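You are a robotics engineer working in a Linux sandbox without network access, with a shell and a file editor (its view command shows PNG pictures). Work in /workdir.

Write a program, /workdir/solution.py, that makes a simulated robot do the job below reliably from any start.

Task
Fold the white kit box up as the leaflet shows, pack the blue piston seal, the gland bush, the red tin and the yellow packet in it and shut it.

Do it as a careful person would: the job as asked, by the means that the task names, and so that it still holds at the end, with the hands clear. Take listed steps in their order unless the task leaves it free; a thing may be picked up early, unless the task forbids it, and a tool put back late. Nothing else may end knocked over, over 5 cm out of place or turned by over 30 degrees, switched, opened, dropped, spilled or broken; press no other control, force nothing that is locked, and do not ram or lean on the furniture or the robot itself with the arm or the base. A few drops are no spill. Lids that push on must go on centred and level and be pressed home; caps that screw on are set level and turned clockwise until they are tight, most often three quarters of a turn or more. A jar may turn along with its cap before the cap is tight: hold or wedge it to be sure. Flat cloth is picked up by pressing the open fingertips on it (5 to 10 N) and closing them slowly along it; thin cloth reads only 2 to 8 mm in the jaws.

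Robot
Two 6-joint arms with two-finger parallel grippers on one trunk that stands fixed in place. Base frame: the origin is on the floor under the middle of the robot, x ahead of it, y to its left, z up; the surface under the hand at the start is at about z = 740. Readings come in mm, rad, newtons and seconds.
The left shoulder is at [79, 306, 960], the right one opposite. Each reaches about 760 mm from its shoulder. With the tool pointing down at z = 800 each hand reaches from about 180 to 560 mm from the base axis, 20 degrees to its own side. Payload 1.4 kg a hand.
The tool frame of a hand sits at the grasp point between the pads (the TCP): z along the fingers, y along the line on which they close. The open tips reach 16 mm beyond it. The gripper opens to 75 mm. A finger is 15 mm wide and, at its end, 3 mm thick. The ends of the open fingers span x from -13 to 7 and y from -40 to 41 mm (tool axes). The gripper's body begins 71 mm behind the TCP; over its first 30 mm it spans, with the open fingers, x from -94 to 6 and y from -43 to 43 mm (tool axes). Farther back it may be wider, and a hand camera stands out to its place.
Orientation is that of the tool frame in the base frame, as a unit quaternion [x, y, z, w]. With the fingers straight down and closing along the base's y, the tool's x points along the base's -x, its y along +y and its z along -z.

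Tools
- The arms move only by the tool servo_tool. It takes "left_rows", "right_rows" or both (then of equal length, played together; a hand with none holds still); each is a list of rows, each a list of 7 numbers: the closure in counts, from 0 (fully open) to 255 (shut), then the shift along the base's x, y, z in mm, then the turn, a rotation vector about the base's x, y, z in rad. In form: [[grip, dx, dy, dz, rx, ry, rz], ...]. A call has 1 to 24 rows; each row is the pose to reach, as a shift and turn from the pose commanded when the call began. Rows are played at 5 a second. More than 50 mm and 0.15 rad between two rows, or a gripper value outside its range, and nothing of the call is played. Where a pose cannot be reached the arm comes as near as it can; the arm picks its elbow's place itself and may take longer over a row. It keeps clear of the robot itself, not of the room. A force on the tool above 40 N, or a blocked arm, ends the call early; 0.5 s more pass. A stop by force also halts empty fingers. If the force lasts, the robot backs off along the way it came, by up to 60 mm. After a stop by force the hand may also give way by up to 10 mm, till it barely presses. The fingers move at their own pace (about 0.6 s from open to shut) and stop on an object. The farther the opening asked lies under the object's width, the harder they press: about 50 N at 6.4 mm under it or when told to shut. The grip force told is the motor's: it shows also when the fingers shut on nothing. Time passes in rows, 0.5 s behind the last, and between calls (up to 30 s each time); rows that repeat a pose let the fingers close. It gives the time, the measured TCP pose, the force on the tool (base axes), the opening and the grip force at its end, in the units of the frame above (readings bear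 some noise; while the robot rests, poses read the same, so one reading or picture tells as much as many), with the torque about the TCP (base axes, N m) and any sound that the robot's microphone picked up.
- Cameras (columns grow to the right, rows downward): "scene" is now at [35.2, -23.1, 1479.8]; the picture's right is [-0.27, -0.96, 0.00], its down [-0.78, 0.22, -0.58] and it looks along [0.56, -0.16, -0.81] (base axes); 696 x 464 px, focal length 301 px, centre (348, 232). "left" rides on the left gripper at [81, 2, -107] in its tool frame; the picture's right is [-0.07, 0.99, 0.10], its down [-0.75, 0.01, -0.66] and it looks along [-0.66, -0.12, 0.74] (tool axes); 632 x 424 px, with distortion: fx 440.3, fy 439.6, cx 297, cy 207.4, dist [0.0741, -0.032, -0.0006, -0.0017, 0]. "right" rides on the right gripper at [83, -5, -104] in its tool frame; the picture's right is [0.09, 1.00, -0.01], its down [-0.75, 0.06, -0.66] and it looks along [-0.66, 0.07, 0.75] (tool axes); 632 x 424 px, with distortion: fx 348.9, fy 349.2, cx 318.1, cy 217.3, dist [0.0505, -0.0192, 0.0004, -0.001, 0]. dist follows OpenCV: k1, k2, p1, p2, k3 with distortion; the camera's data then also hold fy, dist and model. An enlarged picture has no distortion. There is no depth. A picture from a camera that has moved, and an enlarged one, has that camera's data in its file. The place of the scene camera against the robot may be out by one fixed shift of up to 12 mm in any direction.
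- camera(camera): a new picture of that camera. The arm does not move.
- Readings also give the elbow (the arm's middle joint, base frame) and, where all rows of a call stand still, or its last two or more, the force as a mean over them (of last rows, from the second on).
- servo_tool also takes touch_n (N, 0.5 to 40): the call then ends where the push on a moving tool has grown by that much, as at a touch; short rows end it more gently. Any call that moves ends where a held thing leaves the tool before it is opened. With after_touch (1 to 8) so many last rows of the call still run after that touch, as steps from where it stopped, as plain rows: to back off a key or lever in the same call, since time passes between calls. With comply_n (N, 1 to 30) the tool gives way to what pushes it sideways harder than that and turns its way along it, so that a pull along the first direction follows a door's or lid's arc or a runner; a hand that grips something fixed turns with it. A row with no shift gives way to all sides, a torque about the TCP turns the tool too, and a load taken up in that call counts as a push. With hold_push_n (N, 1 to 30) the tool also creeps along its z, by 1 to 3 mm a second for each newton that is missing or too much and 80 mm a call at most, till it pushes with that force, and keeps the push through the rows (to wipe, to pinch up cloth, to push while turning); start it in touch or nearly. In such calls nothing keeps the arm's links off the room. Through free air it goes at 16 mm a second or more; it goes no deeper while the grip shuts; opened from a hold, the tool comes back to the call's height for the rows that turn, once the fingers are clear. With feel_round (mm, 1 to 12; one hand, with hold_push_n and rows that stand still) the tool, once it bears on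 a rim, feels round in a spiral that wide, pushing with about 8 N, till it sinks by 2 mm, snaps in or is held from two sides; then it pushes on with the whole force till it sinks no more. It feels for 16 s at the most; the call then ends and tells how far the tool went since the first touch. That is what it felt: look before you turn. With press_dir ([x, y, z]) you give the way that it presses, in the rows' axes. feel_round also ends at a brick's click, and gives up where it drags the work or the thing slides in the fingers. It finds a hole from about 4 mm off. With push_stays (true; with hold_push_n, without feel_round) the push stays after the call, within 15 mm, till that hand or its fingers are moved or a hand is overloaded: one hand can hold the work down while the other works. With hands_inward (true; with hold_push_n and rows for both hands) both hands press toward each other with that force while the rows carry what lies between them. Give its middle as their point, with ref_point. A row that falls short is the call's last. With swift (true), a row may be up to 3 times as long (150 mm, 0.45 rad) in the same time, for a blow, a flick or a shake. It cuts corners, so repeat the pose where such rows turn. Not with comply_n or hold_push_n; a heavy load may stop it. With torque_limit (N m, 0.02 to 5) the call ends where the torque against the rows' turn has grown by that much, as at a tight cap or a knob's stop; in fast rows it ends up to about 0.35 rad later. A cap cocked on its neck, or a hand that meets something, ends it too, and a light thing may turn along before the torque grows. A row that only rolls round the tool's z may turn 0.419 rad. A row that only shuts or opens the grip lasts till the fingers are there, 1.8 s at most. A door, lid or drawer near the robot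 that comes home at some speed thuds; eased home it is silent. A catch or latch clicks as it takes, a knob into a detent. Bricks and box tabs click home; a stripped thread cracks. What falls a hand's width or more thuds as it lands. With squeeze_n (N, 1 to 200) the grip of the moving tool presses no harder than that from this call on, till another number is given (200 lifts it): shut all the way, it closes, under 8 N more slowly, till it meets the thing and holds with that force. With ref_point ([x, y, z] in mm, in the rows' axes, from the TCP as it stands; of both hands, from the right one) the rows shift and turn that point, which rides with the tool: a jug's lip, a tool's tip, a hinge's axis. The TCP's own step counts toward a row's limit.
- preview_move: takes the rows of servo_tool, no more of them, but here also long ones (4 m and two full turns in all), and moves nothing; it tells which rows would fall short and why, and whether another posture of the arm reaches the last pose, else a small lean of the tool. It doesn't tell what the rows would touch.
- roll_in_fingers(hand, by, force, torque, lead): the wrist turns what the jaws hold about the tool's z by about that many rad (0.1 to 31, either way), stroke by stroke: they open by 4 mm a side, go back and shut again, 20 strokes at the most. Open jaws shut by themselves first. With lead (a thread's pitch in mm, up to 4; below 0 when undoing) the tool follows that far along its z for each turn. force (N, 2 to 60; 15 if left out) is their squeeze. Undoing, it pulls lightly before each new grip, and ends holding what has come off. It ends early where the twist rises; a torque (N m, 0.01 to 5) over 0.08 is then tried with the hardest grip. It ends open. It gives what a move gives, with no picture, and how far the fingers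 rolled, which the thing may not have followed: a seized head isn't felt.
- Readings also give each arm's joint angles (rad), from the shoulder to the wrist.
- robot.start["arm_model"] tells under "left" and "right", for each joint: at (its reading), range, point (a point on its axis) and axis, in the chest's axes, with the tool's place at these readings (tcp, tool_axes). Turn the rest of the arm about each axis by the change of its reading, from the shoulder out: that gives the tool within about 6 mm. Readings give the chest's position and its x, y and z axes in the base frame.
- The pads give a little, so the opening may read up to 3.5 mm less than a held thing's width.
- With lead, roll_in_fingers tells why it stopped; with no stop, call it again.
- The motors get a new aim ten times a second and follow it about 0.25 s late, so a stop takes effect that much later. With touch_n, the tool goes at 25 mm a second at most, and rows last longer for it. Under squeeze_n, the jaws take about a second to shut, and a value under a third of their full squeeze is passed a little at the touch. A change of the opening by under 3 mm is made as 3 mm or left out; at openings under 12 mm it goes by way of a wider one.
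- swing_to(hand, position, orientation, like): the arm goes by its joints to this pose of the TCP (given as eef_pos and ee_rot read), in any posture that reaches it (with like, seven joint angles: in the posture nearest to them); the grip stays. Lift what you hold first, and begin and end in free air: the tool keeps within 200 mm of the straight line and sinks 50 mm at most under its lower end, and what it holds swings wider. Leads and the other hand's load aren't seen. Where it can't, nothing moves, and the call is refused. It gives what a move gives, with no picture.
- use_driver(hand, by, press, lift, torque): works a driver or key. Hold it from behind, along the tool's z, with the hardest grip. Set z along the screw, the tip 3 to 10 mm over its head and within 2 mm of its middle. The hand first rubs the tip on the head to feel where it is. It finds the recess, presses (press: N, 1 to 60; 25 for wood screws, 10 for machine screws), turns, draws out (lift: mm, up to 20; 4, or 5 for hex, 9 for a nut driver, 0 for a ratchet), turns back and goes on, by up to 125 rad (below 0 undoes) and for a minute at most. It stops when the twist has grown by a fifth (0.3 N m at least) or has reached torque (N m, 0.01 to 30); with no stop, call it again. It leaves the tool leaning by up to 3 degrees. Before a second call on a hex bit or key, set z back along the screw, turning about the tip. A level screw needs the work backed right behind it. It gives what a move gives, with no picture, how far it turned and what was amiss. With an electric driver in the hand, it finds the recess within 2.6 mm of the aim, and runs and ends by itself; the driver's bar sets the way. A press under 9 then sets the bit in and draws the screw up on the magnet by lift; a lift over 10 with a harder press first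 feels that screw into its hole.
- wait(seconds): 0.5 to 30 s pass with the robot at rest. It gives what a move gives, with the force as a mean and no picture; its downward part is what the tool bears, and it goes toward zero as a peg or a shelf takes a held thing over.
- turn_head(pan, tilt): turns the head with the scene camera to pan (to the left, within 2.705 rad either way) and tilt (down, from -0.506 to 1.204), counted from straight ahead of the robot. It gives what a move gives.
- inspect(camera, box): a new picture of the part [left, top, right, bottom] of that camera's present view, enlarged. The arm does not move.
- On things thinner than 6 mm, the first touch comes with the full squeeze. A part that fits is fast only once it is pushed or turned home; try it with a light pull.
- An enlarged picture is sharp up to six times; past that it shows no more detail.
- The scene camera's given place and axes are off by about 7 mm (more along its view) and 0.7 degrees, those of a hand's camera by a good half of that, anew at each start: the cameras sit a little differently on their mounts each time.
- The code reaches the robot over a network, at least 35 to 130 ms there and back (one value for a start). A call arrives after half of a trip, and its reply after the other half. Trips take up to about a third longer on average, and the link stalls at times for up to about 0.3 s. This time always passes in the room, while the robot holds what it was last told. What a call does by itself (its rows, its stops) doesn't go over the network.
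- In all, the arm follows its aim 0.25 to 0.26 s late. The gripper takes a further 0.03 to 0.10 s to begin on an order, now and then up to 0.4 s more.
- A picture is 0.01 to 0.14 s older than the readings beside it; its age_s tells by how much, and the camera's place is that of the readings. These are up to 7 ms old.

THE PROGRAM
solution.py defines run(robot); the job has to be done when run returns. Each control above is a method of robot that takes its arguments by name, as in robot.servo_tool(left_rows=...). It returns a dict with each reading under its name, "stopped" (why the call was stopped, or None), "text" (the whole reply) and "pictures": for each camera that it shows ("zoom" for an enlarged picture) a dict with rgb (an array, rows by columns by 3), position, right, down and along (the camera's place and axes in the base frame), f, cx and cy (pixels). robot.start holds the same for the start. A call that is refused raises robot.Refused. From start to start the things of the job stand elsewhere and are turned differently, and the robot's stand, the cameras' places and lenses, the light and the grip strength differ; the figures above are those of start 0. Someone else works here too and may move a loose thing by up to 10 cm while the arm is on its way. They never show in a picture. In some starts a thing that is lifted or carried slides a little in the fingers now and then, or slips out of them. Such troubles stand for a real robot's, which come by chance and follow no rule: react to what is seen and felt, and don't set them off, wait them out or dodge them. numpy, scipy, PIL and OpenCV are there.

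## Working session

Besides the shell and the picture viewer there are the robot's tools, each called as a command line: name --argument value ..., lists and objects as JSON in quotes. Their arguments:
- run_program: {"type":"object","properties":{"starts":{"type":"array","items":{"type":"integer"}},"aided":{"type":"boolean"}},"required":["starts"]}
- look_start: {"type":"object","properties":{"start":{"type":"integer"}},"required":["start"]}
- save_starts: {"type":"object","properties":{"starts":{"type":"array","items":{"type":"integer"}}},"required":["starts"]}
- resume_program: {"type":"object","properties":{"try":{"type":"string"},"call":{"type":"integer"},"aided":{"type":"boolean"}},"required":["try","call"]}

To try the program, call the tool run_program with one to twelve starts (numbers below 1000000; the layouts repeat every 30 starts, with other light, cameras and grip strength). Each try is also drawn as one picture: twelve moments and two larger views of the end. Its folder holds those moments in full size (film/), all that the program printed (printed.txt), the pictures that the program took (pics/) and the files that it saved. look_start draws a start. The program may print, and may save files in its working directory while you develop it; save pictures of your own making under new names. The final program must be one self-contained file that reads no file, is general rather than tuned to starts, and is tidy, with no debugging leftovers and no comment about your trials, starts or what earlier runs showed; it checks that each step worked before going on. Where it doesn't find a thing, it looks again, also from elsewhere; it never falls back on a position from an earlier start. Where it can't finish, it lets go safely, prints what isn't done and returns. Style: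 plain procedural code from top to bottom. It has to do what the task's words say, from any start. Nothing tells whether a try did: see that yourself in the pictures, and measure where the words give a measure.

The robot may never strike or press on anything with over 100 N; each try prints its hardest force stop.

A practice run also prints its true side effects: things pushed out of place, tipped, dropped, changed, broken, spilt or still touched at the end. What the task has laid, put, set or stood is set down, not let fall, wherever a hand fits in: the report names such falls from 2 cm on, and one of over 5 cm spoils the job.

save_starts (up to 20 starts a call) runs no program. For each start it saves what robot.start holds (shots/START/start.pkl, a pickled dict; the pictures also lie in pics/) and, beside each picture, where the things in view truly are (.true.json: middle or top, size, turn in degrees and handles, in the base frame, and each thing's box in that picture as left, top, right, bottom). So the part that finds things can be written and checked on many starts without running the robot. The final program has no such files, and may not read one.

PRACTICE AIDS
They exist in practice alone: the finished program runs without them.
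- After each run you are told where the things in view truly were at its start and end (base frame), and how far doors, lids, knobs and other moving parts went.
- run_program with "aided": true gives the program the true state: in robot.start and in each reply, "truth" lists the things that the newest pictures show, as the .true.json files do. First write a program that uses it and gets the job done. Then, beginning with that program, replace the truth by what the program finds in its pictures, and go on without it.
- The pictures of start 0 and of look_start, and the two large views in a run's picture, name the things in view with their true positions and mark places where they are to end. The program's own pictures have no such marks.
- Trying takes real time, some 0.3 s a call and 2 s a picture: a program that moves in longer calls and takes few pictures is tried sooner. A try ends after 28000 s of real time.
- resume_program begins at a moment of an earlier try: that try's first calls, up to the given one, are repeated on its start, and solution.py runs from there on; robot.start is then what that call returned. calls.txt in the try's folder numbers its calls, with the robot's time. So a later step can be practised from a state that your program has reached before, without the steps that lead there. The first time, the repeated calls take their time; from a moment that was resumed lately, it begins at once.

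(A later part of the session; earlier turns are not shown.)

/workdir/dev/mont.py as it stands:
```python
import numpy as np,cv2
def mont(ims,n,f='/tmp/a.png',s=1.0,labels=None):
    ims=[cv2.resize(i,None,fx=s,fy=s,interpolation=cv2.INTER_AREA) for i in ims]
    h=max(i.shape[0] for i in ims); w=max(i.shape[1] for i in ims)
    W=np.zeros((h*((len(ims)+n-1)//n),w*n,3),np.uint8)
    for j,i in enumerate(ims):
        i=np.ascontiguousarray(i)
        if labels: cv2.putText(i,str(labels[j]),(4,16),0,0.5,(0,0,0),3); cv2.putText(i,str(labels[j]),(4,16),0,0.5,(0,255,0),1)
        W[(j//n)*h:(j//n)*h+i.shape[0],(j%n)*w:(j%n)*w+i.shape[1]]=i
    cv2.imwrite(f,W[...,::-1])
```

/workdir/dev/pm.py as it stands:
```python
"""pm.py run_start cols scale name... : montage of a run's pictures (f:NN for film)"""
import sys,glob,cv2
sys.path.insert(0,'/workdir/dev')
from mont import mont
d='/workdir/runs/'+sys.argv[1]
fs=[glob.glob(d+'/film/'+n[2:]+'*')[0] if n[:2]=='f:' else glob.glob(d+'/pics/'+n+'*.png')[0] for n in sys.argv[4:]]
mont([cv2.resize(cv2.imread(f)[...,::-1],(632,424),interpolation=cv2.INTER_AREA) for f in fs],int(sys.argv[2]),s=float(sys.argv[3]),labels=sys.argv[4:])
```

View /tmp/in.png

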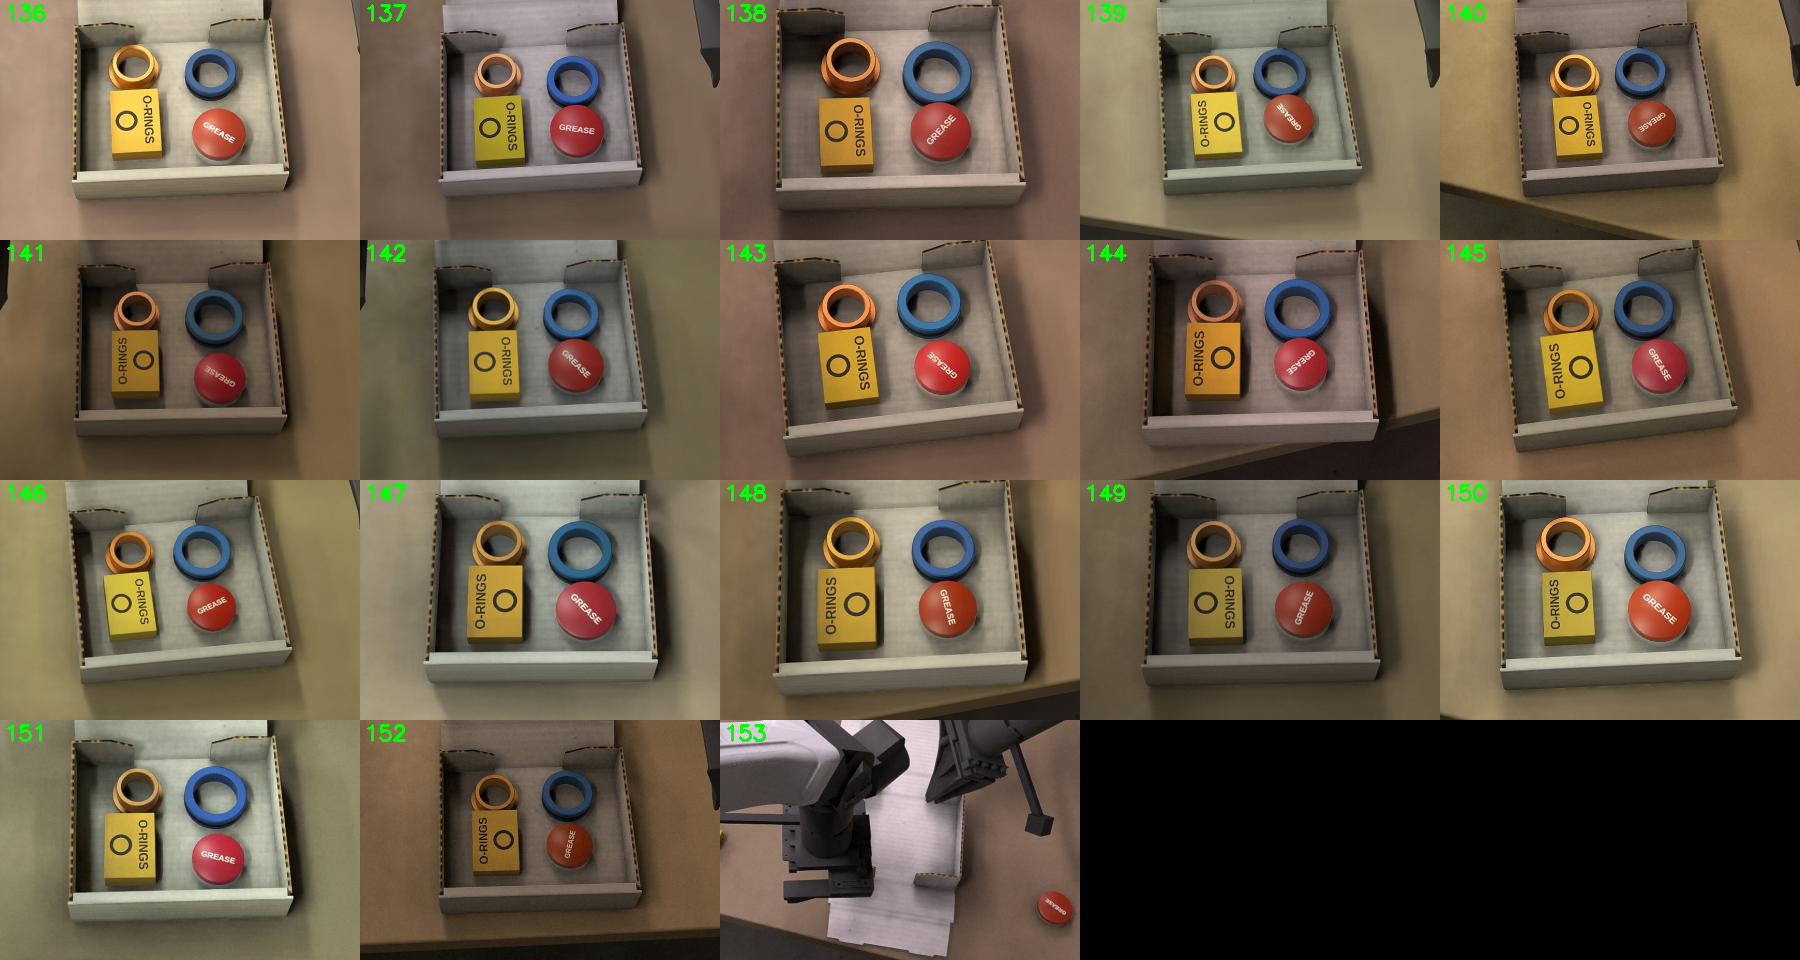

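View /tmp/shut.png

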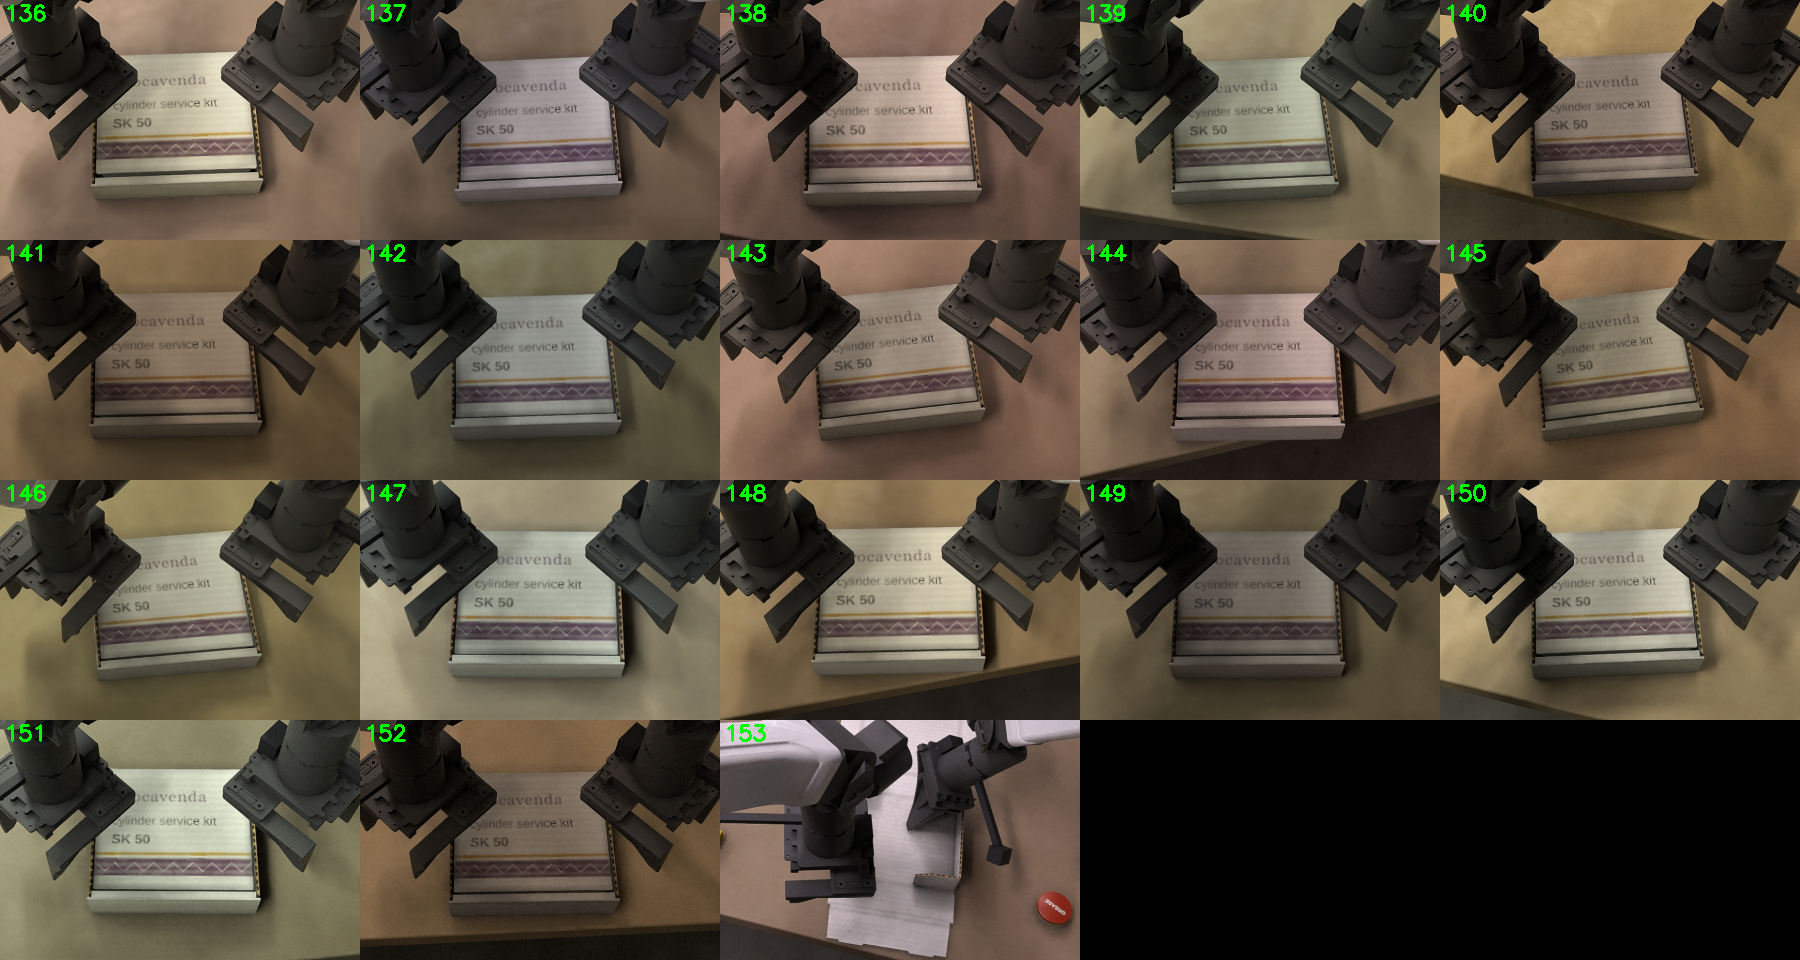

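```bash
cd /workdir && ls runs/115_start153/pics | grep -v json | tr '\n' ' ' | head -c 3000; echo; grep -n -E "inspect|camera" runs/115_start153/calls.txt | sed -n 1,200p | awk -F: '$1>470 && $1<540' | head -20; cat runs/115_start153/printed.txt | tail -5
```

```text
000_left.png 000_right.png 000_scene.png 004_scene.png 005_zoom.png 006_scene.png 011_left.png 012_right.png 016_left.png 017_right.png 020_left.png 021_right.png 032_right.png 076_left.png 081_left.png 1023_zoom.png 1024_left.png 1028_zoom.png 1057_zoom.png 1058_left.png 127_left.png 133_left.png 165_scene.png 166_zoom.png 167_scene.png 172_left.png 228_scene.png 229_zoom.png 241_scene.png 242_zoom.png 256_scene.png 257_zoom.png 269_scene.png 270_zoom.png 277_left.png 278_right.png 281_left.png 282_right.png 286_left.png 287_right.png 290_left.png 291_right.png 294_left.png 295_right.png 298_left.png 299_right.png 313_zoom.png 333_zoom.png 334_left.png 354_zoom.png 355_left.png 387_zoom.png 388_left.png 394_zoom.png 414_zoom.png 415_right.png 432_zoom.png 433_right.png 470_zoom.png 471_right.png 474_zoom.png 494_zoom.png 495_right.png 501_zoom.png 521_zoom.png 522_left.png 525_zoom.png 551_zoom.png 552_left.png 574_zoom.png 575_left.png 604_zoom.png 605_left.png 627_zoom.png 628_left.png 660_zoom.png 661_left.png 664_zoom.png 694_zoom.png 695_left.png 698_zoom.png 724_zoom.png 725_left.png 748_zoom.png 749_left.png 769_zoom.png 770_left.png 805_zoom.png 806_left.png 809_zoom.png 843_zoom.png 844_left.png 878_zoom.png 879_left.png 882_zoom.png 911_zoom.png 912_left.png 942_zoom.png 943_left.png 966_zoom.png 967_left.png 991_zoom.png 992_left.png 
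482:482 423.2 s inspect
483:483 423.3 s camera
486:486 430.1 s inspect
511:511 447.7 s inspect
512:512 447.9 s camera
533:533 462.8 s inspect
534:534 462.9 s camera
```

```bash
cd /workdir && grep -n "^def " dev/sol.py | tr '\n' ' ' | sed 's/def //g' | head -c 9000
```

```text
30:sn(a): 34:cs(a): 38:wrap(a): 42:unit(v): 47:bearing_of(v): 51:rot(v): 56:rotvec(R): 60:spin(a): 64:axes(z, x): 71:about(point, turn): 79:apply(M, p): 88:mirrored(half): 92:make_panels(): 135:box_frame(x): 142:panel_frames(x): 151:angle(name): 155:at(*p): 160:along(*v): 165:tool(z, x=(0, -1, 0)): 179:arm_model(start, s): 186:forward(s, q): 197:inverse(s, p, R, q, limits=(-9, 9)): 213:stand(s, x): 221:joint_errors(s, q, x): 228:true_pose(s, q, x=None): 236:true_inverse(s, tip, R, q): 246:read_pose(s): 250:read_joints(s): 254:gap(s): 258:tip_now(s): 262:aim(s): 266:tip_jacobian(s, q): 271:stiffness(s): 276:push_now(s): 281:call(name, **arguments): 289:plan(paths, speed, ramp): 319:make_rows(states, hands): 338:command_afresh(s): 345:move(paths, speed=40, ramp=3, **options): 377:go(s, *path, **options): 381:rise(s, height=75, opening=None): 390:make_edges(): 409:edge_points(x, eye): 420:arm_balls(s, own_camera=False): 436:hidden(view, eye, P): 445:picture_axes(picture): 449:camera_pose(view, x, wobble=None): 460:project(view, eye, R, P): 472:in_picture(view, u, margin=5): 476:take(s, points=None): 495:channels(view): 504:edge_maps(view, slack): 529:visible_edges(view, x, eye, R): 547:pixels_per_mm(view): 551:support(view, x, slack, motions=None, panels=None): 570:measure_edges(view, x, eye, R, reach): 590:refine(views, x, cov, reaches=(4, 3, 2, 1.2, 1.2), start=None, play=.5): 628:loosen(spreads): 637:seek_pose(views, x, shift, turn, step): 653:seek_angle(views, x, name, low, high): 666:likely_front(views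): 682:plan_view(view, xy, height): 692:find_blank(view): 713:upright(heading, lean=0): 718:above(x, y, height): 722:clear_view(*hands): 727:stand_back(s): 735:steady(view): 757:see_blank(): 771:survey(): 791:feel_height(s): 807:calibrate(): 822:fit_box(changed, hands, rocks, shift, turn, step): 846:look(*changed, hands=()): 876:disc(radius): 880:morph(mask, operation, radius): 884:cells(xy): 890:covered(outlines): 897:outlines(x): 901:depth(mask): 906:from_box(): 911:map_table(view): 930:packet_stance(hull, eye): 944:see_parts(view, middle=(440, 0), half=(330, 600)): 991:find_parts(names): 1018:shoulder(s): 1022:trunk_room(s, tip, R): 1029:posture(s, tip, R): 1036:travel(s, tip, R, opening=None, speed=45): 1050:settle(s, goal=None): 1061:free_room(): 1066:approach(s, name, place, leans=(15, 0, 28, -15, -27, 40, -36, -45), across=None, limit=np.inf): 1088:long_side(name): 1092:lay_flat(s, name): 1105:look_closely(s, name): 1136:check_grip(s, name): 1142:pick(s, name, R): 1157:put(s, name, tip, R, height, shove=0): 1175:hand_for(name): 1179:draw_near(s, name): 1191:sweep_out(s, name): 1200:spot_aside(s, name, needed, lean): 1211:set_aside(name, needed): 1233:placed(pose, points): 1238:choose_place(): 1249:choose_lid_place(): 1258:swung(pose, pivot, turn): 1264:route(goal): 1287:slide(poses, edge): 1313:work_room(pose, front=-190): 1317:advance_blank(strokes): 1337:hold(s, x, y, force, out=31, ahead=12, turn=25, brace=(0, 0)): 1343:park(*hands): 1347:pin(s, x, y, force, **lean): 1358:lift_edge(s, crease, out, length, camera, fold, inward, lean=0): 1386:crank(s, crease, y, radius, fold, R, force): 1405:lift_side(s, inward): 1412:fold_side(s): 1420:fold_ear(s, end): 1434:fold_ears(s): 1445:pin_for_front(s): 1449:lift_front(s, inward): 1460:crease_top(s): 1478:raise_front(s):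 1495:at_front(s, yz, opening, lean): 1501:roll_front(s, again): 1534:latch_front(s): 1554:lid_frame(back, lid=0, wing=0, flap=0, s=1, tipped=0): 1561:from_side(s, M, x, y, slant, opening, off=0, push=0, dip=0): 1567:tip_box(s): 1581:raise_lid(s): 1593:take_lid(s): 1601:twist_wings(s): 1618:twist_flap(s): 1631:on_lid(s, back, off=2): 1635:lay_lid(s): 1643:let_lid_up(s): 1649:fold_wing(s): 1657:set_tray_down(s): 1672:see_packed(): 1680:free_spot(name, taken): 1686:draw_off(s, name): 1699:carry_in(name, spot): 1725:at_corner(s, back, lid, y, lean, opening, push=(0, 0), shift=(0, 0)): 1732:swing_lid_over(s): 1750:shut_lid(s): 1786:let_go(): 1804:attempt(action, *arguments): 1815:make_room(): 1828:look_at_front(s, *changed): 1837:put_side_up(s): 1851:turn_ears_in(s): 1861:put_front_up(s): 1875:lock_front(s): 1897:put_lid_up(s): 1907:bend_flap(s): 1916:stand_wing_up(s): 1928:fold_box(): 1946:pack(name): 1958:shut_box(s): 1976:begin(robot): 1989:run(robot): 
```

```bash
cd /workdir && sed -n 1233,1357p dev/sol.py; sed -n 1445,1533p dev/sol.py; sed -n 1800,1945p dev/sol.py
```

```text
def placed(pose, points):
    """Points of the box frame on the table, with the box at a pose (x, y, yaw)."""
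    return np.array(points, float)[..., :2] @ spin(pose[2])[:2, :2].T + pose[:2]


def choose_place():
    """The pose nearest to the middle between the arms at which the blank lies clear on the table."""
    def cost(pose):
        lid, front = (S.top[cells(placed(pose, points))].min()
                      for points in (EDGES[EDGES[:, 2] > 0, 1:3], [(-48, -180), (48, -170)]))
        return (((pose - [430, 0, -96]) / [12, 22, 3]) ** 2).sum() + 2 * max(0, 22 - lid) + max(0, 12 - front)

    poses = np.stack(np.meshgrid([420, 430, 440, 452], np.arange(-130, 70, 10), np.arange(-102, -83, 3)), -1)
    return min(poses.reshape(-1, 3).astype(float), key=cost)


def choose_lid_place():
    """The pose of the tray for the work on its lid, with nothing standing where the wrists will be."""
    def cost(y):
        room = S.top[cells([(565, y - 265), (565, y + 265)])]
        return ((y - S.place[1] / 2) / 22) ** 2 + np.maximum(45 - room, 0).sum() / 2

    return np.array([352, min(range(-100, 101, 10), key=cost), -90.])


def swung(pose, pivot, turn):
    """The poses of the blank as it turns about a point of its middle line."""
    return np.array([np.r_[placed(np.r_[placed(pose, (0, pivot)), yaw], (0, -pivot)), yaw]
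                     for yaw in pose[2] + np.linspace(0, turn, 7)])


def route(goal):
    """The strokes that bring the blank to the goal: its poses in each, and the point of its edge that is pushed."""
    pose, turn, strokes = S.x[:3], wrap(goal[2] - S.x[2]), []
    shifts = np.stack(np.meshgrid(*[np.arange(-240, 241, 20)] * 2, [0]), -1).reshape(-1, 1, 3)
    count = int(abs(turn) / 48) + (abs(turn) > 4)
    for _ in range(count):
        options = []
        for x, y, pivot in [(129, -90, 176), (118, 210, -60)]:
            edge, poses = (x * np.sign(turn * y), y), swung(pose, pivot, turn / count)
            border = np.vstack([placed(p, EDGES[::9, 1:3]) for p in poses[::2]]) + shifts[..., :2]
            tips = np.array([placed(p, (1.15 * edge[0], y)) for p in poses]) + shifts[..., :2]
            stretch = np.min([abs(norm(tips - shoulder(s), axis=2) - 400).max(1) for s in HAND], 0)
            lack = [(8 - S.top[cells(border)].min(1)) / 2, 30 - S.top[cells(tips)].min(1), stretch - 150,
                    255 - tips[..., 0].min(1)]
            cost = 24 * np.maximum(lack, 0).sum(0) + (150 * shifts.any(2) + norm(shifts, axis=2)
                                                      + norm((poses[-1] + shifts - goal)[..., :2], axis=2))[:, 0]
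            options.append((cost.min(), poses + shifts[cost.argmin()], edge))
        _, poses, edge = min(options, key=lambda option: option[0])
        strokes += [(np.linspace(pose, poses[0], 7), None)] * bool(norm(poses[0] - pose) > 1) + [(poses, edge)]
        pose = poses[-1]
    return strokes + [(np.linspace(pose, [*goal[:2], pose[2]], 7), None)] * bool(norm(pose[:2] - goal[:2]) > 12)


def slide(poses, edge):
    """Make a stroke with shut fingertips: along the table against the blank's edge, or pressed on its floor."""
    if edge:
        outs = [26, *np.linspace(4, -6 - .3 * np.ptp(poses[:, 2]), 7)]
        spots = [placed(pose, (edge[0] + np.sign(edge[0]) * out, edge[1]))
                 for pose, out in zip(poses[[0, *range(7)]], outs)]
    else:
        spots = [placed(poses[0] + u * (poses[-1] - poses[0]), (0, 25)) for u in np.linspace(0, 1.02, 7)]
    tips, force, path = np.array([above(*spot, 1 if edge else 4) for spot in spots]), 3.5 if edge else 12, []
    s = min(HAND, key=lambda k: abs(norm(spots - shoulder(k), axis=1) - 400).max())
    for tip, way in zip(tips, unit(np.gradient(tips, axis=0))):
        reach = tip[:2] - shoulder(s)
        lean = np.interp(norm(reach), [240, 400, 470, 660], [-27, 0, 0, 40])
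        while trunk_room(s, tip, upright(bearing_of(reach), lean)) < 0 and lean > -36:
            lean -= 3
        path.append((tip, upright(bearing_of(reach), lean), 0, force * (.55 * way - Z)))
    (first, R), (last, Q) = path[0][:2], path[-1][:2]
    stand_back(-s)
    go(s, *rise(s, 70))
    travel(s, first + 60 * Z, R, 0)
    go(s, (first + 12 * Z, R), (first, R), (first, R, 0, -force * Z), *path, path[-1], (last, Q, 0, -force * Z),
       (last, Q), (last - 6 * way + 20 * Z, Q), speed=11)
    S.x[:3] = poses[-1]
    stand_back(s)


def work_room(pose, front=-190):
    return covered([placed(pose, mirrored([(150, front), (178, front + 70), (178, 230), (90, 300)]))])


def advance_blank(strokes):
    """Clear the way for these strokes and the room for folding, then make the first stroke."""
    swept = [placed(pose, panel[3]) for poses, _ in strokes for pose in poses for panel in PANELS.values()]
    finger_room = np.array([[1, .8], [1.3, .8], [1.3, 1.2], [1, 1.2]])
    swept += [placed(poses[0], edge * finger_room) for poses, edge in strokes if edge]
    needed = work_room(S.place) | work_room(S.lid_place, -90) | covered(swept)
    for name in sorted(PARTS, key=lambda name: -abs(S.parts[name][1])):
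        if depth(needed)[cells(S.parts[name])] > -30:
            stand_back(-hand_for(name))
            set_aside(name, needed)
    if strokes:
        slide(*strokes[0])
        see_blank()


# ---------------------------------------------------------------- folding the tray

FRONT = ("front", "top", "inner")  # the panels of the double front wall


def hold(s, x, y, force, out=31, ahead=12, turn=25, brace=(0, 0)):
    """Pin the card to the table with shut fingertips."""
    R = tool([-s * sn(out), sn(ahead), -cs(out)], [s * sn(turn), -cs(turn), 0])
    go(s, *rise(s), *[(at(x, y, z), R, 0) for z in (75, 20, 10, 4)], (at(x, y, 4), R, 0, along(*brace, -force)), ramp=5)


def park(*hands):
    move({s: rise(s) + [(at(s * 190, -20, 100), tool(-Z, [s * .6, -1, 0]), 75)] for s in hands}, ramp=5)


def pin(s, x, y, force, **lean):
    """Hold the floor down, and see that the box has not been moved meanwhile."""
    for _ in range(3):
        if S.arm[s]["push"].any() and norm(aim(s)[0] - at(x, y, 4)) < 8:
            return
        if -s * (aim(-s)[0] - at(0, 0, 0)) @ along(1, 0, 0) < 100:
            park(-s)
        hold(s, x, y, force, **lean)
        look()


def pin_for_front(s):
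    pin(-s, -s * 4, 28, 25, ahead=3, brace=(0, -2))


def lift_front(s, inward):
    """Lift the front panels by their edge and swing them upright, so that they spring back half way."""
    pin(-s, -s * 10, 20, 25, out=37, ahead=-2, turn=27, brace=(0, -3))
    fold = lift_edge(s, (s * 14, -74, 0), (0, -1, 0), 93.5, (s, 0, 0), angle("front"), inward, lean=9)
    if fold:
        go(s, *[(at(s * 14, -52 - 92 * cs(a), 92 * sn(a) - 2), tool([-s * sn(a / 4), sn(9), -1], [s, 0, 0]), 44,
                 2 * along(0, sn(a), cs(a)) + 4 * along(0, cs(a), -sn(a))) for a in np.linspace(fold, 92, 6)], speed=12)
    tip, R = tip_now(s) if fold else aim(s)[0], aim(s)[1]
    go(s, (tip + along(0, -5, 5), R), (tip + along(0, -20, 25), R), speed=15, ramp=6)


def crease_top(s):
    """Straddle the raised front panels and press the lowest one down, so that the other finger bends the upper ones."""
    def pose(front, off, opening, lean, force=0):
        R = tool([-s * .3, sn(lean), -cs(lean)], [s, 0, 0])
        tip = at(s * 45, -77 - 34 * cs(front), 34 * sn(front) + off) + s * R[:, 1] * opening / 2
        return tip, R, opening, -force * Z

    pin_for_front(s)
    front = angle("front")
    width = 60 * cs(front + 15)
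    go(s, *rise(s, 95), pose(front, 70, 65, 15), pose(front, 25, 65, 15), pose(front, 6, 60, 15), speed=20)
    settle(s)
    go(s, pose(front, 4, 60, 15), *[pose(front, 4, width, 15)] * 2)
    go(s, *[pose(front * (1 - u), 3, width - 3 * u, 15 * (1 - u), 8 + 14 * u) for u in (.2, .4, .6, .8, 1, 1, 1)],
       speed=6)
    go(s, pose(10, 5, width, 5), *[pose(10, 8, 60, 10)] * 2, pose(10, 70, 60, 10), ramp=8)


def raise_front(s):
    """Scoop up the inner wall, grip it and carry it up, which sets the front wall's crease."""
    def pose(front, lean):
        return (at(s * 25, -74 - 45 * cs(front) - 18 * sn(lean), 45 * sn(front) + 18 * cs(lean)),
                tool([-s * .4, sn(lean), -cs(lean)], [s, 0, 0]))

    pin_for_front(s)
    tip, R = pose(0, 20)
    go(s, (at(s * 25, -152, 70), R, 60), (at(s * 25, -152, 17), R), (at(s * 25, -140, 17), R, 45),
       (tip, R, 20), (tip, R, 8), speed=20)
    go(s, *[(tip, R, 0)] * 2)
    go(s, *[(*pose(front, lean), 0, 5 * along(0, sn(front), cs(front)))
            for front, lean in [(20, 20), (40, 17), (60, 10), (88, 0), (88, 0)]], speed=6)
    tip = pose(60, 0)[0]
    go(s, pose(88, 0), (tip, pose(0, 10)[1], 30), (tip + 50 * Z, R), speed=15)


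def at_front(s, yz, opening, lean):
    """A waypoint with the jaws across the front wall and the inner fingertip at yz."""
    R = tool([-s * .35, sn(lean), -cs(lean)], [s, 0, 0])
    return at(s * 45, *yz) + s * R[:, 1] * opening / 2, R, opening


def roll_front(s, again):
    """Roll the inner wall over the ears with one finger, till the double wall stands between the jaws."""
    def on_inner(off, *folds):
        a = np.cumsum(folds)
        return -74 - cs(a) @ [45, 6.9, 33] - off * sn(a[2]), sn(a) @ [45, 6.9, 33] - off * cs(a[2])

    pin_for_front(s)
    start = _, top, inner = [angle(name) for name in FRONT]
    if sum(start) > 225:
        go(s, *rise(s, 90), *[at_front(s, (-50, z), 45, 4) for z in (90, 50, 11)], speed=15)
        return
    go(s, *rise(s, 110), at_front(s, (on_inner(22, *start)[0], 110), 0, 20),
       *[at_front(s, on_inner(off, *start), 0, 20) for off in (22, 15, 8)], speed=20)
    if not again:
        stages = [(on_inner(6, 62, top + 3, inner), 0, 20, (.7, 0)), (on_inner(6, 76, top + 5, inner), 0, 20, (.7, 0)),
                  (on_inner(5, 84, top + 10, inner + 3), 0, 20, (1, -1)),
                  (on_inner(4, 90, top + 20, inner + 5), 15, 18, (1, -2)),
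                  (on_inner(3, 90, 70, 7), 50, 14, (1, -3)), (on_inner(2, 90, 88, 10), 55, 10, (0, -5)),
                  (on_inner(2, 90, 100, 15), 55, 8, (-1, -6)), (on_inner(1, 90, 103, 28), 45, 6, (-2, -7))]
    else:
        # Once rolled, the creases are too limp to keep the outer wall up, so the other finger does that.
        stages = [((-73, 62), 0, 8, (0, 0)), ((-73, 61), 50, 8, (0, 0)), ((-73, 59), 50, 32, (0, 0)),
                  ((-66, 61), 44, 36, (.7, 0)), ((-55, 61), 42, 35, (1, 0)), ((-44, 57), 39, 32, (1, -1)),
                  ((-44, 46), 35, 18, (1, -4)), ((-43, 38), 35, 10, (1, -9)), ((-44, 30), 34, 8, (0, -8))]
    extra = 0 * Z
    for yz, opening, lean, push in stages + [(on_inner(0, 90, 100, 43), 30, 4, (0, -7))]:
        tip, R, _ = at_front(s, yz, opening, lean)
        push = along(0, *push) + extra
        go(s, (tip + .4 * push, R, opening, push), speed=8)
        extra = extra + .5 * stiffness(s) @ along(*(aim(s)[0] - tip_now(s)) @ spin(S.x[2]) * [0, 1, 1])
        extra *= 3 / max(3, norm(extra))


        except (Stuck, S.robot.Refused) as trouble:
            print("while letting go:", trouble)


def attempt(action, *arguments):
    """Do an action and tell whether it ran to its end; if not, let go, so that it can be tried again."""
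    try:
        action(*arguments)
        return True
    except (Stuck, S.robot.Refused) as trouble:
        print(f"{action.__name__}: {trouble}")
        let_go()
        return False


def make_room():
    """Set aside what is in the way and slide the blank to where both hands can work on it."""
    for _ in range(20):
        strokes = route(S.place)
        if not attempt(advance_blank, strokes):
            clear_view(-1, 1)
            see_blank()
            find_parts(PARTS)
        elif not strokes:
            return
    raise Stuck("the blank does not slide to its place")


def look_at_front(s, *changed):
    """Look at the front panels from the side; with no folds given, they may stand in any way."""
    go(s, *rise(s, 80), (at(s * 135, -115, 80), tool(-Z, [s, -.2, 0]), 75))
    if not changed:
        folds = likely_front([take(0, np.array([at(*p) for p in product((-120, 120), (-180, 90), (0, 80))])), take(s)])
        changed = [(name, fold - d, fold + d) for name, fold, d in zip(FRONT, folds, (8, 14, 14))]
    look(*changed, hands=[s])


def put_side_up(s):
    side = "side", s
    for inward in (10, 12, 8, 14) * 3:
        if angle(side) < 11:
            attempt(lift_side, s, inward)
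            look((side, -2, 60), hands=[s])
        else:
            attempt(fold_side, s)
            look((side, 10, 130), (("front ear", s), -70, 30), (("back ear", s), -70, 30), hands=[s])
        if angle(side) > 74:
            return
    raise Stuck(f"the {HAND[s]} side does not stay up")


def turn_ears_in(s):
    ears = ("front ear", s), ("back ear", s)
    for _ in range(4):
        attempt(fold_ears, s)
        look((("side", s), 55, 115), *[(ear, 0, 150) for ear in ears], hands=[s])
        if min(map(angle, ears)) > 74:
            return
    raise Stuck(f"the {HAND[s]} ears do not stay in")


def put_front_up(s):
    """Break the front wall's lower and upper crease, in the order in which they give, and raise it."""
    for inward in (11, 12, 13, 12, 14, 15) * 3:
        if angle("top") + angle("inner") > 14:
            attempt(raise_front, s)
            look_at_front(s, ("front", 0, 80), ("top", 0, 55))
        else:
            attempt(crease_top, s) if angle("front") > 33 else attempt(lift_front, s, inward)
            look_at_front(s, ("front", -2, 55), ("top", -2, 55))
        if angle("top") + angle("inner") > 14 and angle("front") > 28:
            return
    raise Stuck("the front wall does not stay up")


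def lock_front(s):
    """Roll the front wall up and latch it: both tabs have to click, and the wall has to stand by itself."""
    before = S.clicks
    for tries in range(6):
        if angle("front") < 28 and sum(map(angle, FRONT)) < 70:
            put_front_up(s)
        if attempt(roll_front, s, tries > 0) and (aim(s)[0] - tip_now(s)) @ along(0, 1, 0) < 8:
            attempt(latch_front, s)
        if S.clicks < before + 2:
            look_at_front(s)
        if S.clicks >= before + 2 or tries > 1 and angle("front") > 80 and sum(map(angle, FRONT)) > 255:
            S.x[[FOLD[name] for name in FRONT]] = 89.5, 83, 97
            S.x[[FOLD[name, k] for name in ("side", "front ear") for k in HAND]] = 89.5
            go(s, *rise(s, 80), (at(s * 110, -70, 80), aim(s)[1]), speed=20)
            look(("front", 20, 95), hands=HAND)
            if angle("front") > 80:
                return
            before = S.clicks
            look_at_front(s)
    raise Stuck("the front wall's tabs do not click home")


def put_lid_up(s):
    for _ in range(4):
        if attempt(take_lid, s) if angle("back") > 20 else attempt(tip_box, -s) and attempt(raise_lid, s):
            attempt(twist_wings, s)
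        look(("back", 0, 70), (("wing", -1), 0, 100), (("wing", 1), 0, 100), hands=HAND)
        if min(angle(("wing", k)) for k in HAND) > 25:
            return
    raise Stuck("the lid does not come up")


def bend_flap(s):
    for _ in range(4):
        attempt(twist_flap, s)
        look(("back", 10, 60), ("flap", 0, 120), hands=[s])
        if angle("flap") > 50:
            return
    raise Stuck("the lid's flap does not stay bent")


def stand_wing_up(s):
    for _ in range(5):
        park(s)
        if attempt(lay_lid, -s) and look(("back", angle("back") - 15, angle("back") + 10)):
            done = attempt(fold_wing, s)
            if look((("wing", s), 30, 115), hands=[s]) and done:
                attempt(let_lid_up, -s)
        if angle(("wing", s)) > 80:
            return
    raise Stuck(f"the lid's {HAND[s]} wing does not stay up")


def fold_box():
    for s in (-1, 1):
        put_side_up(s)
    for s in (1, -1):
        turn_ears_in(s)
    put_front_up(-1)
    lock_front(-1)
    put_lid_up(1)
    bend_flap(1)
    for s in (-1, 1):
        stand_wing_up(s)
    park(-1)
    set_tray_down(1)
    S.x[ROCK] = 0
    park(1)
    look(("back", 10, 60), hands=HAND)
```

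```bash
cd /workdir && python3 dev/pm.py 115_start153 2 1.0 501_ 521_ 522_ 552_ ; cat dev/hh.py | head -60; cat dev/res.py
```

```text
"""hh.py run start a b : readings of calls a..b in box frame (or base with -b)"""
import sys,pickle; sys.path.insert(0,'/workdir/dev')
import dv,sol,numpy as np
from sol import *
a=sys.argv[1:]; dv.load(int(a[0]),a[1]); lo,hi=int(a[2]),int(a[3])
ks=[k for k in dv.D.states if k<=lo]
if ks: vars(S).update(pickle.loads(dv.D.states[max(ks)])[0])
for n,st,r in pickle.load(open(dv.D.dir+'/hist.pkl','rb')):
    dv.truth(r); t=dv.tr()
    if lo<=n<=hi:
        ks=[k for k in dv.D.states if k<n]
        if ks: vars(S).update(pickle.loads(dv.D.states[max(ks)])[0])
        S.reply=r; o=[]
        for s in HAND:
            if '-'+HAND[-s][0] in a: continue
            tip,R,_=true_pose(s,read_joints(s)); F=np.array(r[HAND[s]+'_wrist_force'])
            if '-b' in a: tip=tip-S.x[3]*Z
            else: tip=(tip-at(0,0,0))@spin(S.x[2]); F=F@spin(S.x[2])
            o.append('%s%s F%s g%.0f'%(HAND[s][0],tip.round().astype(int),F.round().astype(int),gap(s))+(' h%.0f ty%.1f'%(bearing_of(-R[:,0]),deg(R[2,1])) if '-b' in a else '')+(' q%s'%deg(read_joints(s)).round().astype(int) if '-q' in a else ''))
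        print(n,[x for x in st if x not in('go','move','attempt')][-1:][0] if st else '',*o,t)
"""res.py run_start call 'code' : write a resume wrapper"""
import sys
open('/workdir/solution.py','w').write(f"""import sys; sys.path.insert(0,'/workdir/dev')
import sol,dv
from dv import *
def run(robot): main(robot,go,('{sys.argv[1]}',{sys.argv[2]}))
def go():
    table_hooks(); fold_hooks(); lift_hooks(); exec({sys.argv[3]!r},vars(sol))
""")
```

View /tmp/a.png

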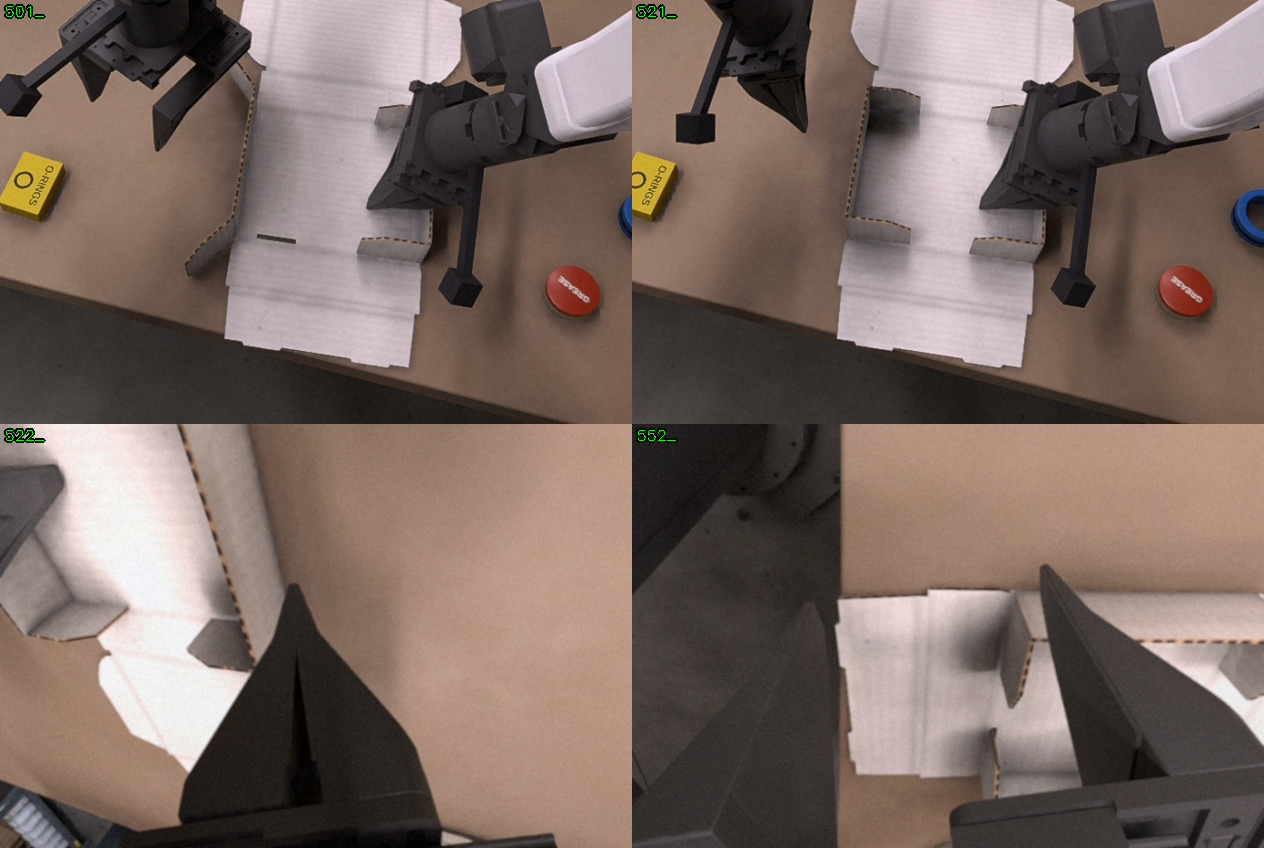

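```bash
cd /workdir && cat dev/dv.py | head -150; sed -n 876,930p dev/sol.py; sed -n 1976,2006p dev/sol.py
```

```text
"""dev wrapper: logging, truth, state dumps"""
import sys,pickle,time,traceback,copy,os
import numpy as np
import sol
from sol import S
np.set_printoptions(precision=1,suppress=True,linewidth=220)
class D: n=0; T={}; fresh={}; views=[]; states={}; f=None; dry=False; last={}; pics=[]; hist=[]
SH={'left side':('side',-1),'right side':('side',1),'left front ear':('front ear',-1),'right front ear':('front ear',1),'left back ear':('back ear',-1),'right back ear':('back ear',1),'front wall':'front','wall top':'top','inner wall':'inner','back wall':'back','lid':'lid','left lid wing':('wing',-1),'right lid wing':('wing',1),'lid flap':'flap'}
AB=dict(zip(SH,'L R LF RF LB RB F T I B Lid LW RW Fl'.split()))
def log(*a): print(*a,file=D.f,flush=True)
def truth(r):
    for t in r.get('truth',[]): k=t['name'].replace('white kit box','').strip(); D.T[k]=t; D.fresh[k]=D.n
def dump(): return pickle.dumps(({k:(light(v) if k=='overview' else v) for k,v in vars(S).items() if k!='robot'},D.T))
def light(v): return {k:x for k,x in v.items() if k!='channels' and not isinstance(k,tuple)}
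class Rob:
    def __init__(s,r): s.r=r; s.start=r.start; s.Refused=getattr(r,'Refused',Exception)
    def __getattr__(s,name):
        def f(**k):
            D.n+=1; r=getattr(s.r,name)(**k); truth(r)
            if r['stopped']: log('STOP',D.n,r['stopped'][:110])
            if 'left_eef_pos' not in r and 'heard' in r['text']: log('HEARD',D.n,name)
            if name=='preview_move':
                if 'every row' not in r['text']: log('SHORT',D.n,[x.name for x in traceback.extract_stack() if x.filename.endswith('sol.py') and x.name not in('go','move','call')][-1:],r['text'][0],r['text'].split('(',1)[-1][:90])
            elif name not in('camera','inspect'):
                D.hist.append((D.n,[x.name for x in traceback.extract_stack() if x.filename.endswith(('sol.py','solution.py'))][1:-2],{a:b for a,b in r.items() if a not in('pictures','text')}))
                for l in r['text'].split('\n'):
                    if l and not l.startswith(('stopped','t:','left_','right_','chest','head','left joints allow','stops so far','right joints allow')): log('NOTE',D.n,l[:160])
            return r
        return f
def tr():
    if '' not in D.T: return ''
    b=D.T['']; return '%s %s'%([int(round(x)) for x in b['centre'][:2]+[b['yaw'],b['tilt']]],' '.join('%s%d'%(a,round(D.T[k]['now'])) for k,a in AB.items() if k in D.T and abs(D.T[k]['now']-D.last.get(k,0))>1.5 and not D.last.update({k:D.T[k]['now']})))
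def show(tag,hs=()):
    log(D.n,tag,'t%.0f'%S.reply['t'],tr(),*['| %s e%s F%s g%.0f'%(sol.HAND[s][0],((sol.tip_now(s)-sol.aim(s)[0])@sol.spin(S.x[2])).round().astype(int),(sol.push_now(s)@sol.spin(S.x[2])).round().astype(int),sol.gap(s)) for s in hs])
def hook(name,after=None,before=None):
    f=getattr(sol,name)
    def g(*a,**k):
        if before: before(*a,**k)
        r=f(*a,**k)
        if after: after(r,*a,**k)
        return r
    g.__name__=f.__name__; setattr(sol,name,g)
def keep(v,*a,**k):
    import cv2
    D.views.append(dict(light(v),rgb=cv2.imencode('.png',v['rgb'])[1],n=D.n,x=S.x.copy(),T=copy.deepcopy(D.T))); v['rec']=D.views[-1]
def fitted(r,views,*a,**k):
    for v in views:
        if 'rec' in v: v['rec'].update(fit=r[0].copy(),share=r[2])
    D.share=r[2]
def mark(*a,**k):
    o=getattr(S,'overview',None)
    if o: o.pop('rec',0)
    D.states.setdefault(D.n,dump())
def main(robot,go,state=None):
    D.f=open('log.txt','w'); t=time.time(); R=Rob(robot)
    hook('take',keep); hook('refine',fitted)
    if state:
        D.n=state[1]; s,D.T=pickle.loads(pickle.load(open(f'/workdir/runs/{state[0]}/states.pkl','rb'))[state[1]]); vars(S).update(s); S.robot=R
    else: sol.begin(R)
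    truth(robot.start)
    try: go()
    except sol.Stuck as e: log('STUCK',e,[x.name for x in traceback.extract_tb(e.__traceback__) if x.name!='g'][2:])
    except Exception as e: log('CRASH',repr(e)[:150],[(x.name,x.lineno) for x in traceback.extract_tb(e.__traceback__) if x.name!='g'][-3:])
    finally:
        mark(); show('end real%.0f'%(time.time()-t))
        for k in ('views','states','hist'): pickle.dump(getattr(D,k),open(k+'.pkl','wb'))
def load(run,start='*'):
    import glob,cv2
    d=glob.glob('/workdir/runs/%03d_start%s'%(run,start))[0]
    st=pickle.load(open(d+'/states.pkl','rb')); s,D.T=pickle.loads(st[max(st)]); vars(S).update(s); V=pickle.load(open(d+'/views.pkl','rb'))
    for v in V: v['rgb']=cv2.imdecode(v['rgb'],1)
    D.dir=d; D.states=st
    return V
def draw(v,x=None):
    import cv2
    x=v.get('fit',v['x']) if x is None else x; im=v['rgb'].copy(); eye,R=sol.camera_pose(v,x); k,P,n,c=sol.visible_edges(v,x,eye,R)
    for u,cr in zip(sol.project(v,eye,R,P),sol.EDGES[k,5]): cv2.circle(im,(int(u[0]+.5),int(u[1]+.5)),1,(0,0,255) if cr else (255,0,0),-1)
    return im
def tp(name):
    t=D.T.get(name); return np.array(t['centre'][:2]+[t['yaw']]) if t else np.zeros(3)
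def gauge():
    b=D.T.get(''); return S.x[:4]-(b['centre'][:2]+[b['yaw'],b['foot_top_z'][0]]) if b else S.x[:4]
def table_hooks():
    hook('steady',lambda r,v:None if r else log(D.n,'unsteady',v['side'],'%.2f'%D.share))
    hook('see_blank',lambda r:log(D.n,'blank %.2f'%D.share,S.x[:3]))
    hook('find_parts',lambda r,n:log(D.n,'place',S.place,[(k[0],(S.parts[k][:2]-tp(k)[:2]).round().tolist(),round(S.parts[k][-1],1).item()) for k in n]))
    hook('look_closely',lambda r,s,k:log(D.n,'close',k[0],S.parts[k][:2]-D.p[:2],S.parts[k][2:].round(2).tolist()),lambda s,k:setattr(D,'p',S.parts[k].copy()))
    hook('pick',lambda r,s,*a:show('pick',[s]))
    hook('put',lambda r,s,k,*a:log(D.n,'put',S.parts[k],tp(k)))
    hook('slide',lambda r,g,e:log(D.n,'slide',e and e[1],g[-1]))
    for n in ('make_room','calibrate'): hook(n,lambda r,n=n:(mark(),log(D.n,n,'t%.0f'%S.reply['t'],gauge())))
def look_after(r,*ch,**k):
    out=[]; bad=False; names=[c[0] for c in ch]
    for t,nm in SH.items():
        e=sol.angle(nm)
        if t in D.T and D.n-D.fresh.get(t,0)<3:
            v=D.T[t]['now']
            if nm in names or abs(e-v)>6: out.append('%s%d/%d'%(AB[t],round(e),round(v)))
            if D.fix and abs(e-v)>12: S.x[sol.FOLD[nm]]=v; out[-1]+='!'
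        elif nm in names: out.append('%s%d/?'%(AB[t],round(e)))
    log(D.n,'look t%.0f %.2f'%(S.reply['t'],D.share),gauge()[:3],*out,*(['rock%d/%d'%(S.x[4],D.T['']['tilt'])] if S.x[4] or D.T.get('',{}).get('tilt') else [])); mark()
D.fix=False
def fold_hooks():
    hook('look',look_after); sol.print=lambda *a:log('PRINT',*a)
    for n in ('crease_top','roll_front','tip_box','raise_lid','twist_wings','twist_flap','shut_lid'): hook(n,lambda r,s,*a,n=n:show(n,[s]))
D.looks=[]
_fh=fold_hooks
def fold_hooks():
    _fh(); hook('look',None,lambda *a,**k:(D.looks.append((D.n,a,k,S.x.copy())),pickle.dump(D.looks,open('looks.pkl','wb'))))
def lift_hooks():
    o=[]
    def rec(r,s,*p,**k):
        if len(p[-1])>3 and p[-1][2]==44: o.append('/'.join('%.0f'%D.T[n]['now'] for n in D.w if n in D.T))
    def pre(s,crease,*a,**k): D.w=['front wall','wall top','inner wall'] if crease[1] else [sol.HAND[s]+' side']; o.clear()
    hook('go',rec); hook("lift_edge",lambda r,*a,**k:log('LIFT',a[-1],*o[2:]),pre)
D.w=[]
def disc(radius):
    return cv2.getStructuringElement(cv2.MORPH_ELLIPSE, (2 * int(radius) + 1,) * 2)


def morph(mask, operation, radius):
    return cv2.morphologyEx(mask.astype(np.uint8), operation, disc(radius)) > 0


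def cells(xy):
    """The indices of places in the plan."""
    k = np.clip(np.round((np.asarray(xy)[..., :2] - PLAN[0, 0]) / GRID), 0, np.array(PLAN.shape[:2]) - 1).astype(int)
    return k[..., 0], k[..., 1]


def covered(outlines):
    mask = np.zeros(PLAN.shape[:2], np.uint8)
    for outline in outlines:
        cv2.fillPoly(mask, [np.stack(cells(outline)[::-1], -1).astype(np.int32)], 1)
    return mask > 0


def outlines(x):
    return [apply(F, np.pad(panel[3], ((0, 0), (0, 1)))) for F, panel in zip(panel_frames(x), PANELS.values())]


def depth(mask):
    """How far each cell of the plan lies inside the mask; below zero outside it."""
    return GRID * (distance_transform_edt(mask) - distance_transform_edt(~mask))


def from_box():
    """How far each cell of the plan is from the box."""
    return -depth(covered(outlines(S.x)))


def map_table(view):
    """Find the bare table top: the smooth patch of one colour round the blank."""
    rgb, shows = plan_view(view, PLAN, 0)
    light = np.log(cv2.GaussianBlur(rgb, (0, 0), 1) + 25)
    blank = covered(outlines(S.x))
    beside = shows & (abs(depth(blank) + 40) < 20)
    change = light - np.median(light[beside], 0)
    slope = np.hypot(*np.gradient(light, axis=(0, 1))).max(2)
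    bare = morph((slope < .008 + 2 * np.median(slope[beside])) & (abs(change).max(2) < .7), cv2.MORPH_OPEN, 4)
    labels = label(bare)[0]
    top = blank.copy()
    for k in np.unique(labels[bare & beside]):
        tint = np.median(change[(labels == k) & beside], 0)
        if np.ptp(tint) + abs(tint).max() / 3 < (.2 if np.mean(labels[beside] == k) > .08 else .09):
            top |= labels == k
    hull = covered([cv2.convexHull(PLAN[top].astype(np.float32))[:, 0]])
    S.top = depth(binary_fill_holes(morph(top, cv2.MORPH_CLOSE, 14)) | hull & ~shows) + 8


def packet_stance(hull, eye):
def begin(robot):
    S.robot, S.reply, S.clicks = robot, robot.start, 0
    S.model = {s: arm_model(robot.start, s) for s in HAND}
    S.x, S.cov = np.zeros(len(SPREAD)), np.diag(SPREAD ** 2)
    S.x[2], S.x[TABLE] = -90, 740
    S.arm, S.mount, S.parts, S.held, S.unsure, S.fallen = {}, {}, {}, {}, set(), set()
    for s in HAND:
        p, R = read_pose(s)
        picture = robot.start["pictures"][HAND[s]]
        S.arm[s] = dict(q=read_joints(s), lag=np.zeros(6), gap=75, push=0 * Z, command=(p, R))
        S.mount[s] = (picture["position"] - p) @ R, R.T @ picture_axes(picture)


def run(robot):
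    begin(robot)
    left_to_do = ["fold the box", *[f"pack the {name}" for name in SPOTS], "shut the box"]
    try:
        survey()
        make_room()
        calibrate()
        fold_box()
        left_to_do.pop(0)
        for name in SPOTS:
            pack(name)
            left_to_do.pop(0)
        shut_box(-1)
        print("The box is folded, packed and shut.")
    except (Stuck, robot.Refused) as trouble:
        print(f"Gave up because {trouble}. Not done: {', '.join(left_to_do)}.")
        let_go()
    attempt(clear_view, -1, 1)
```

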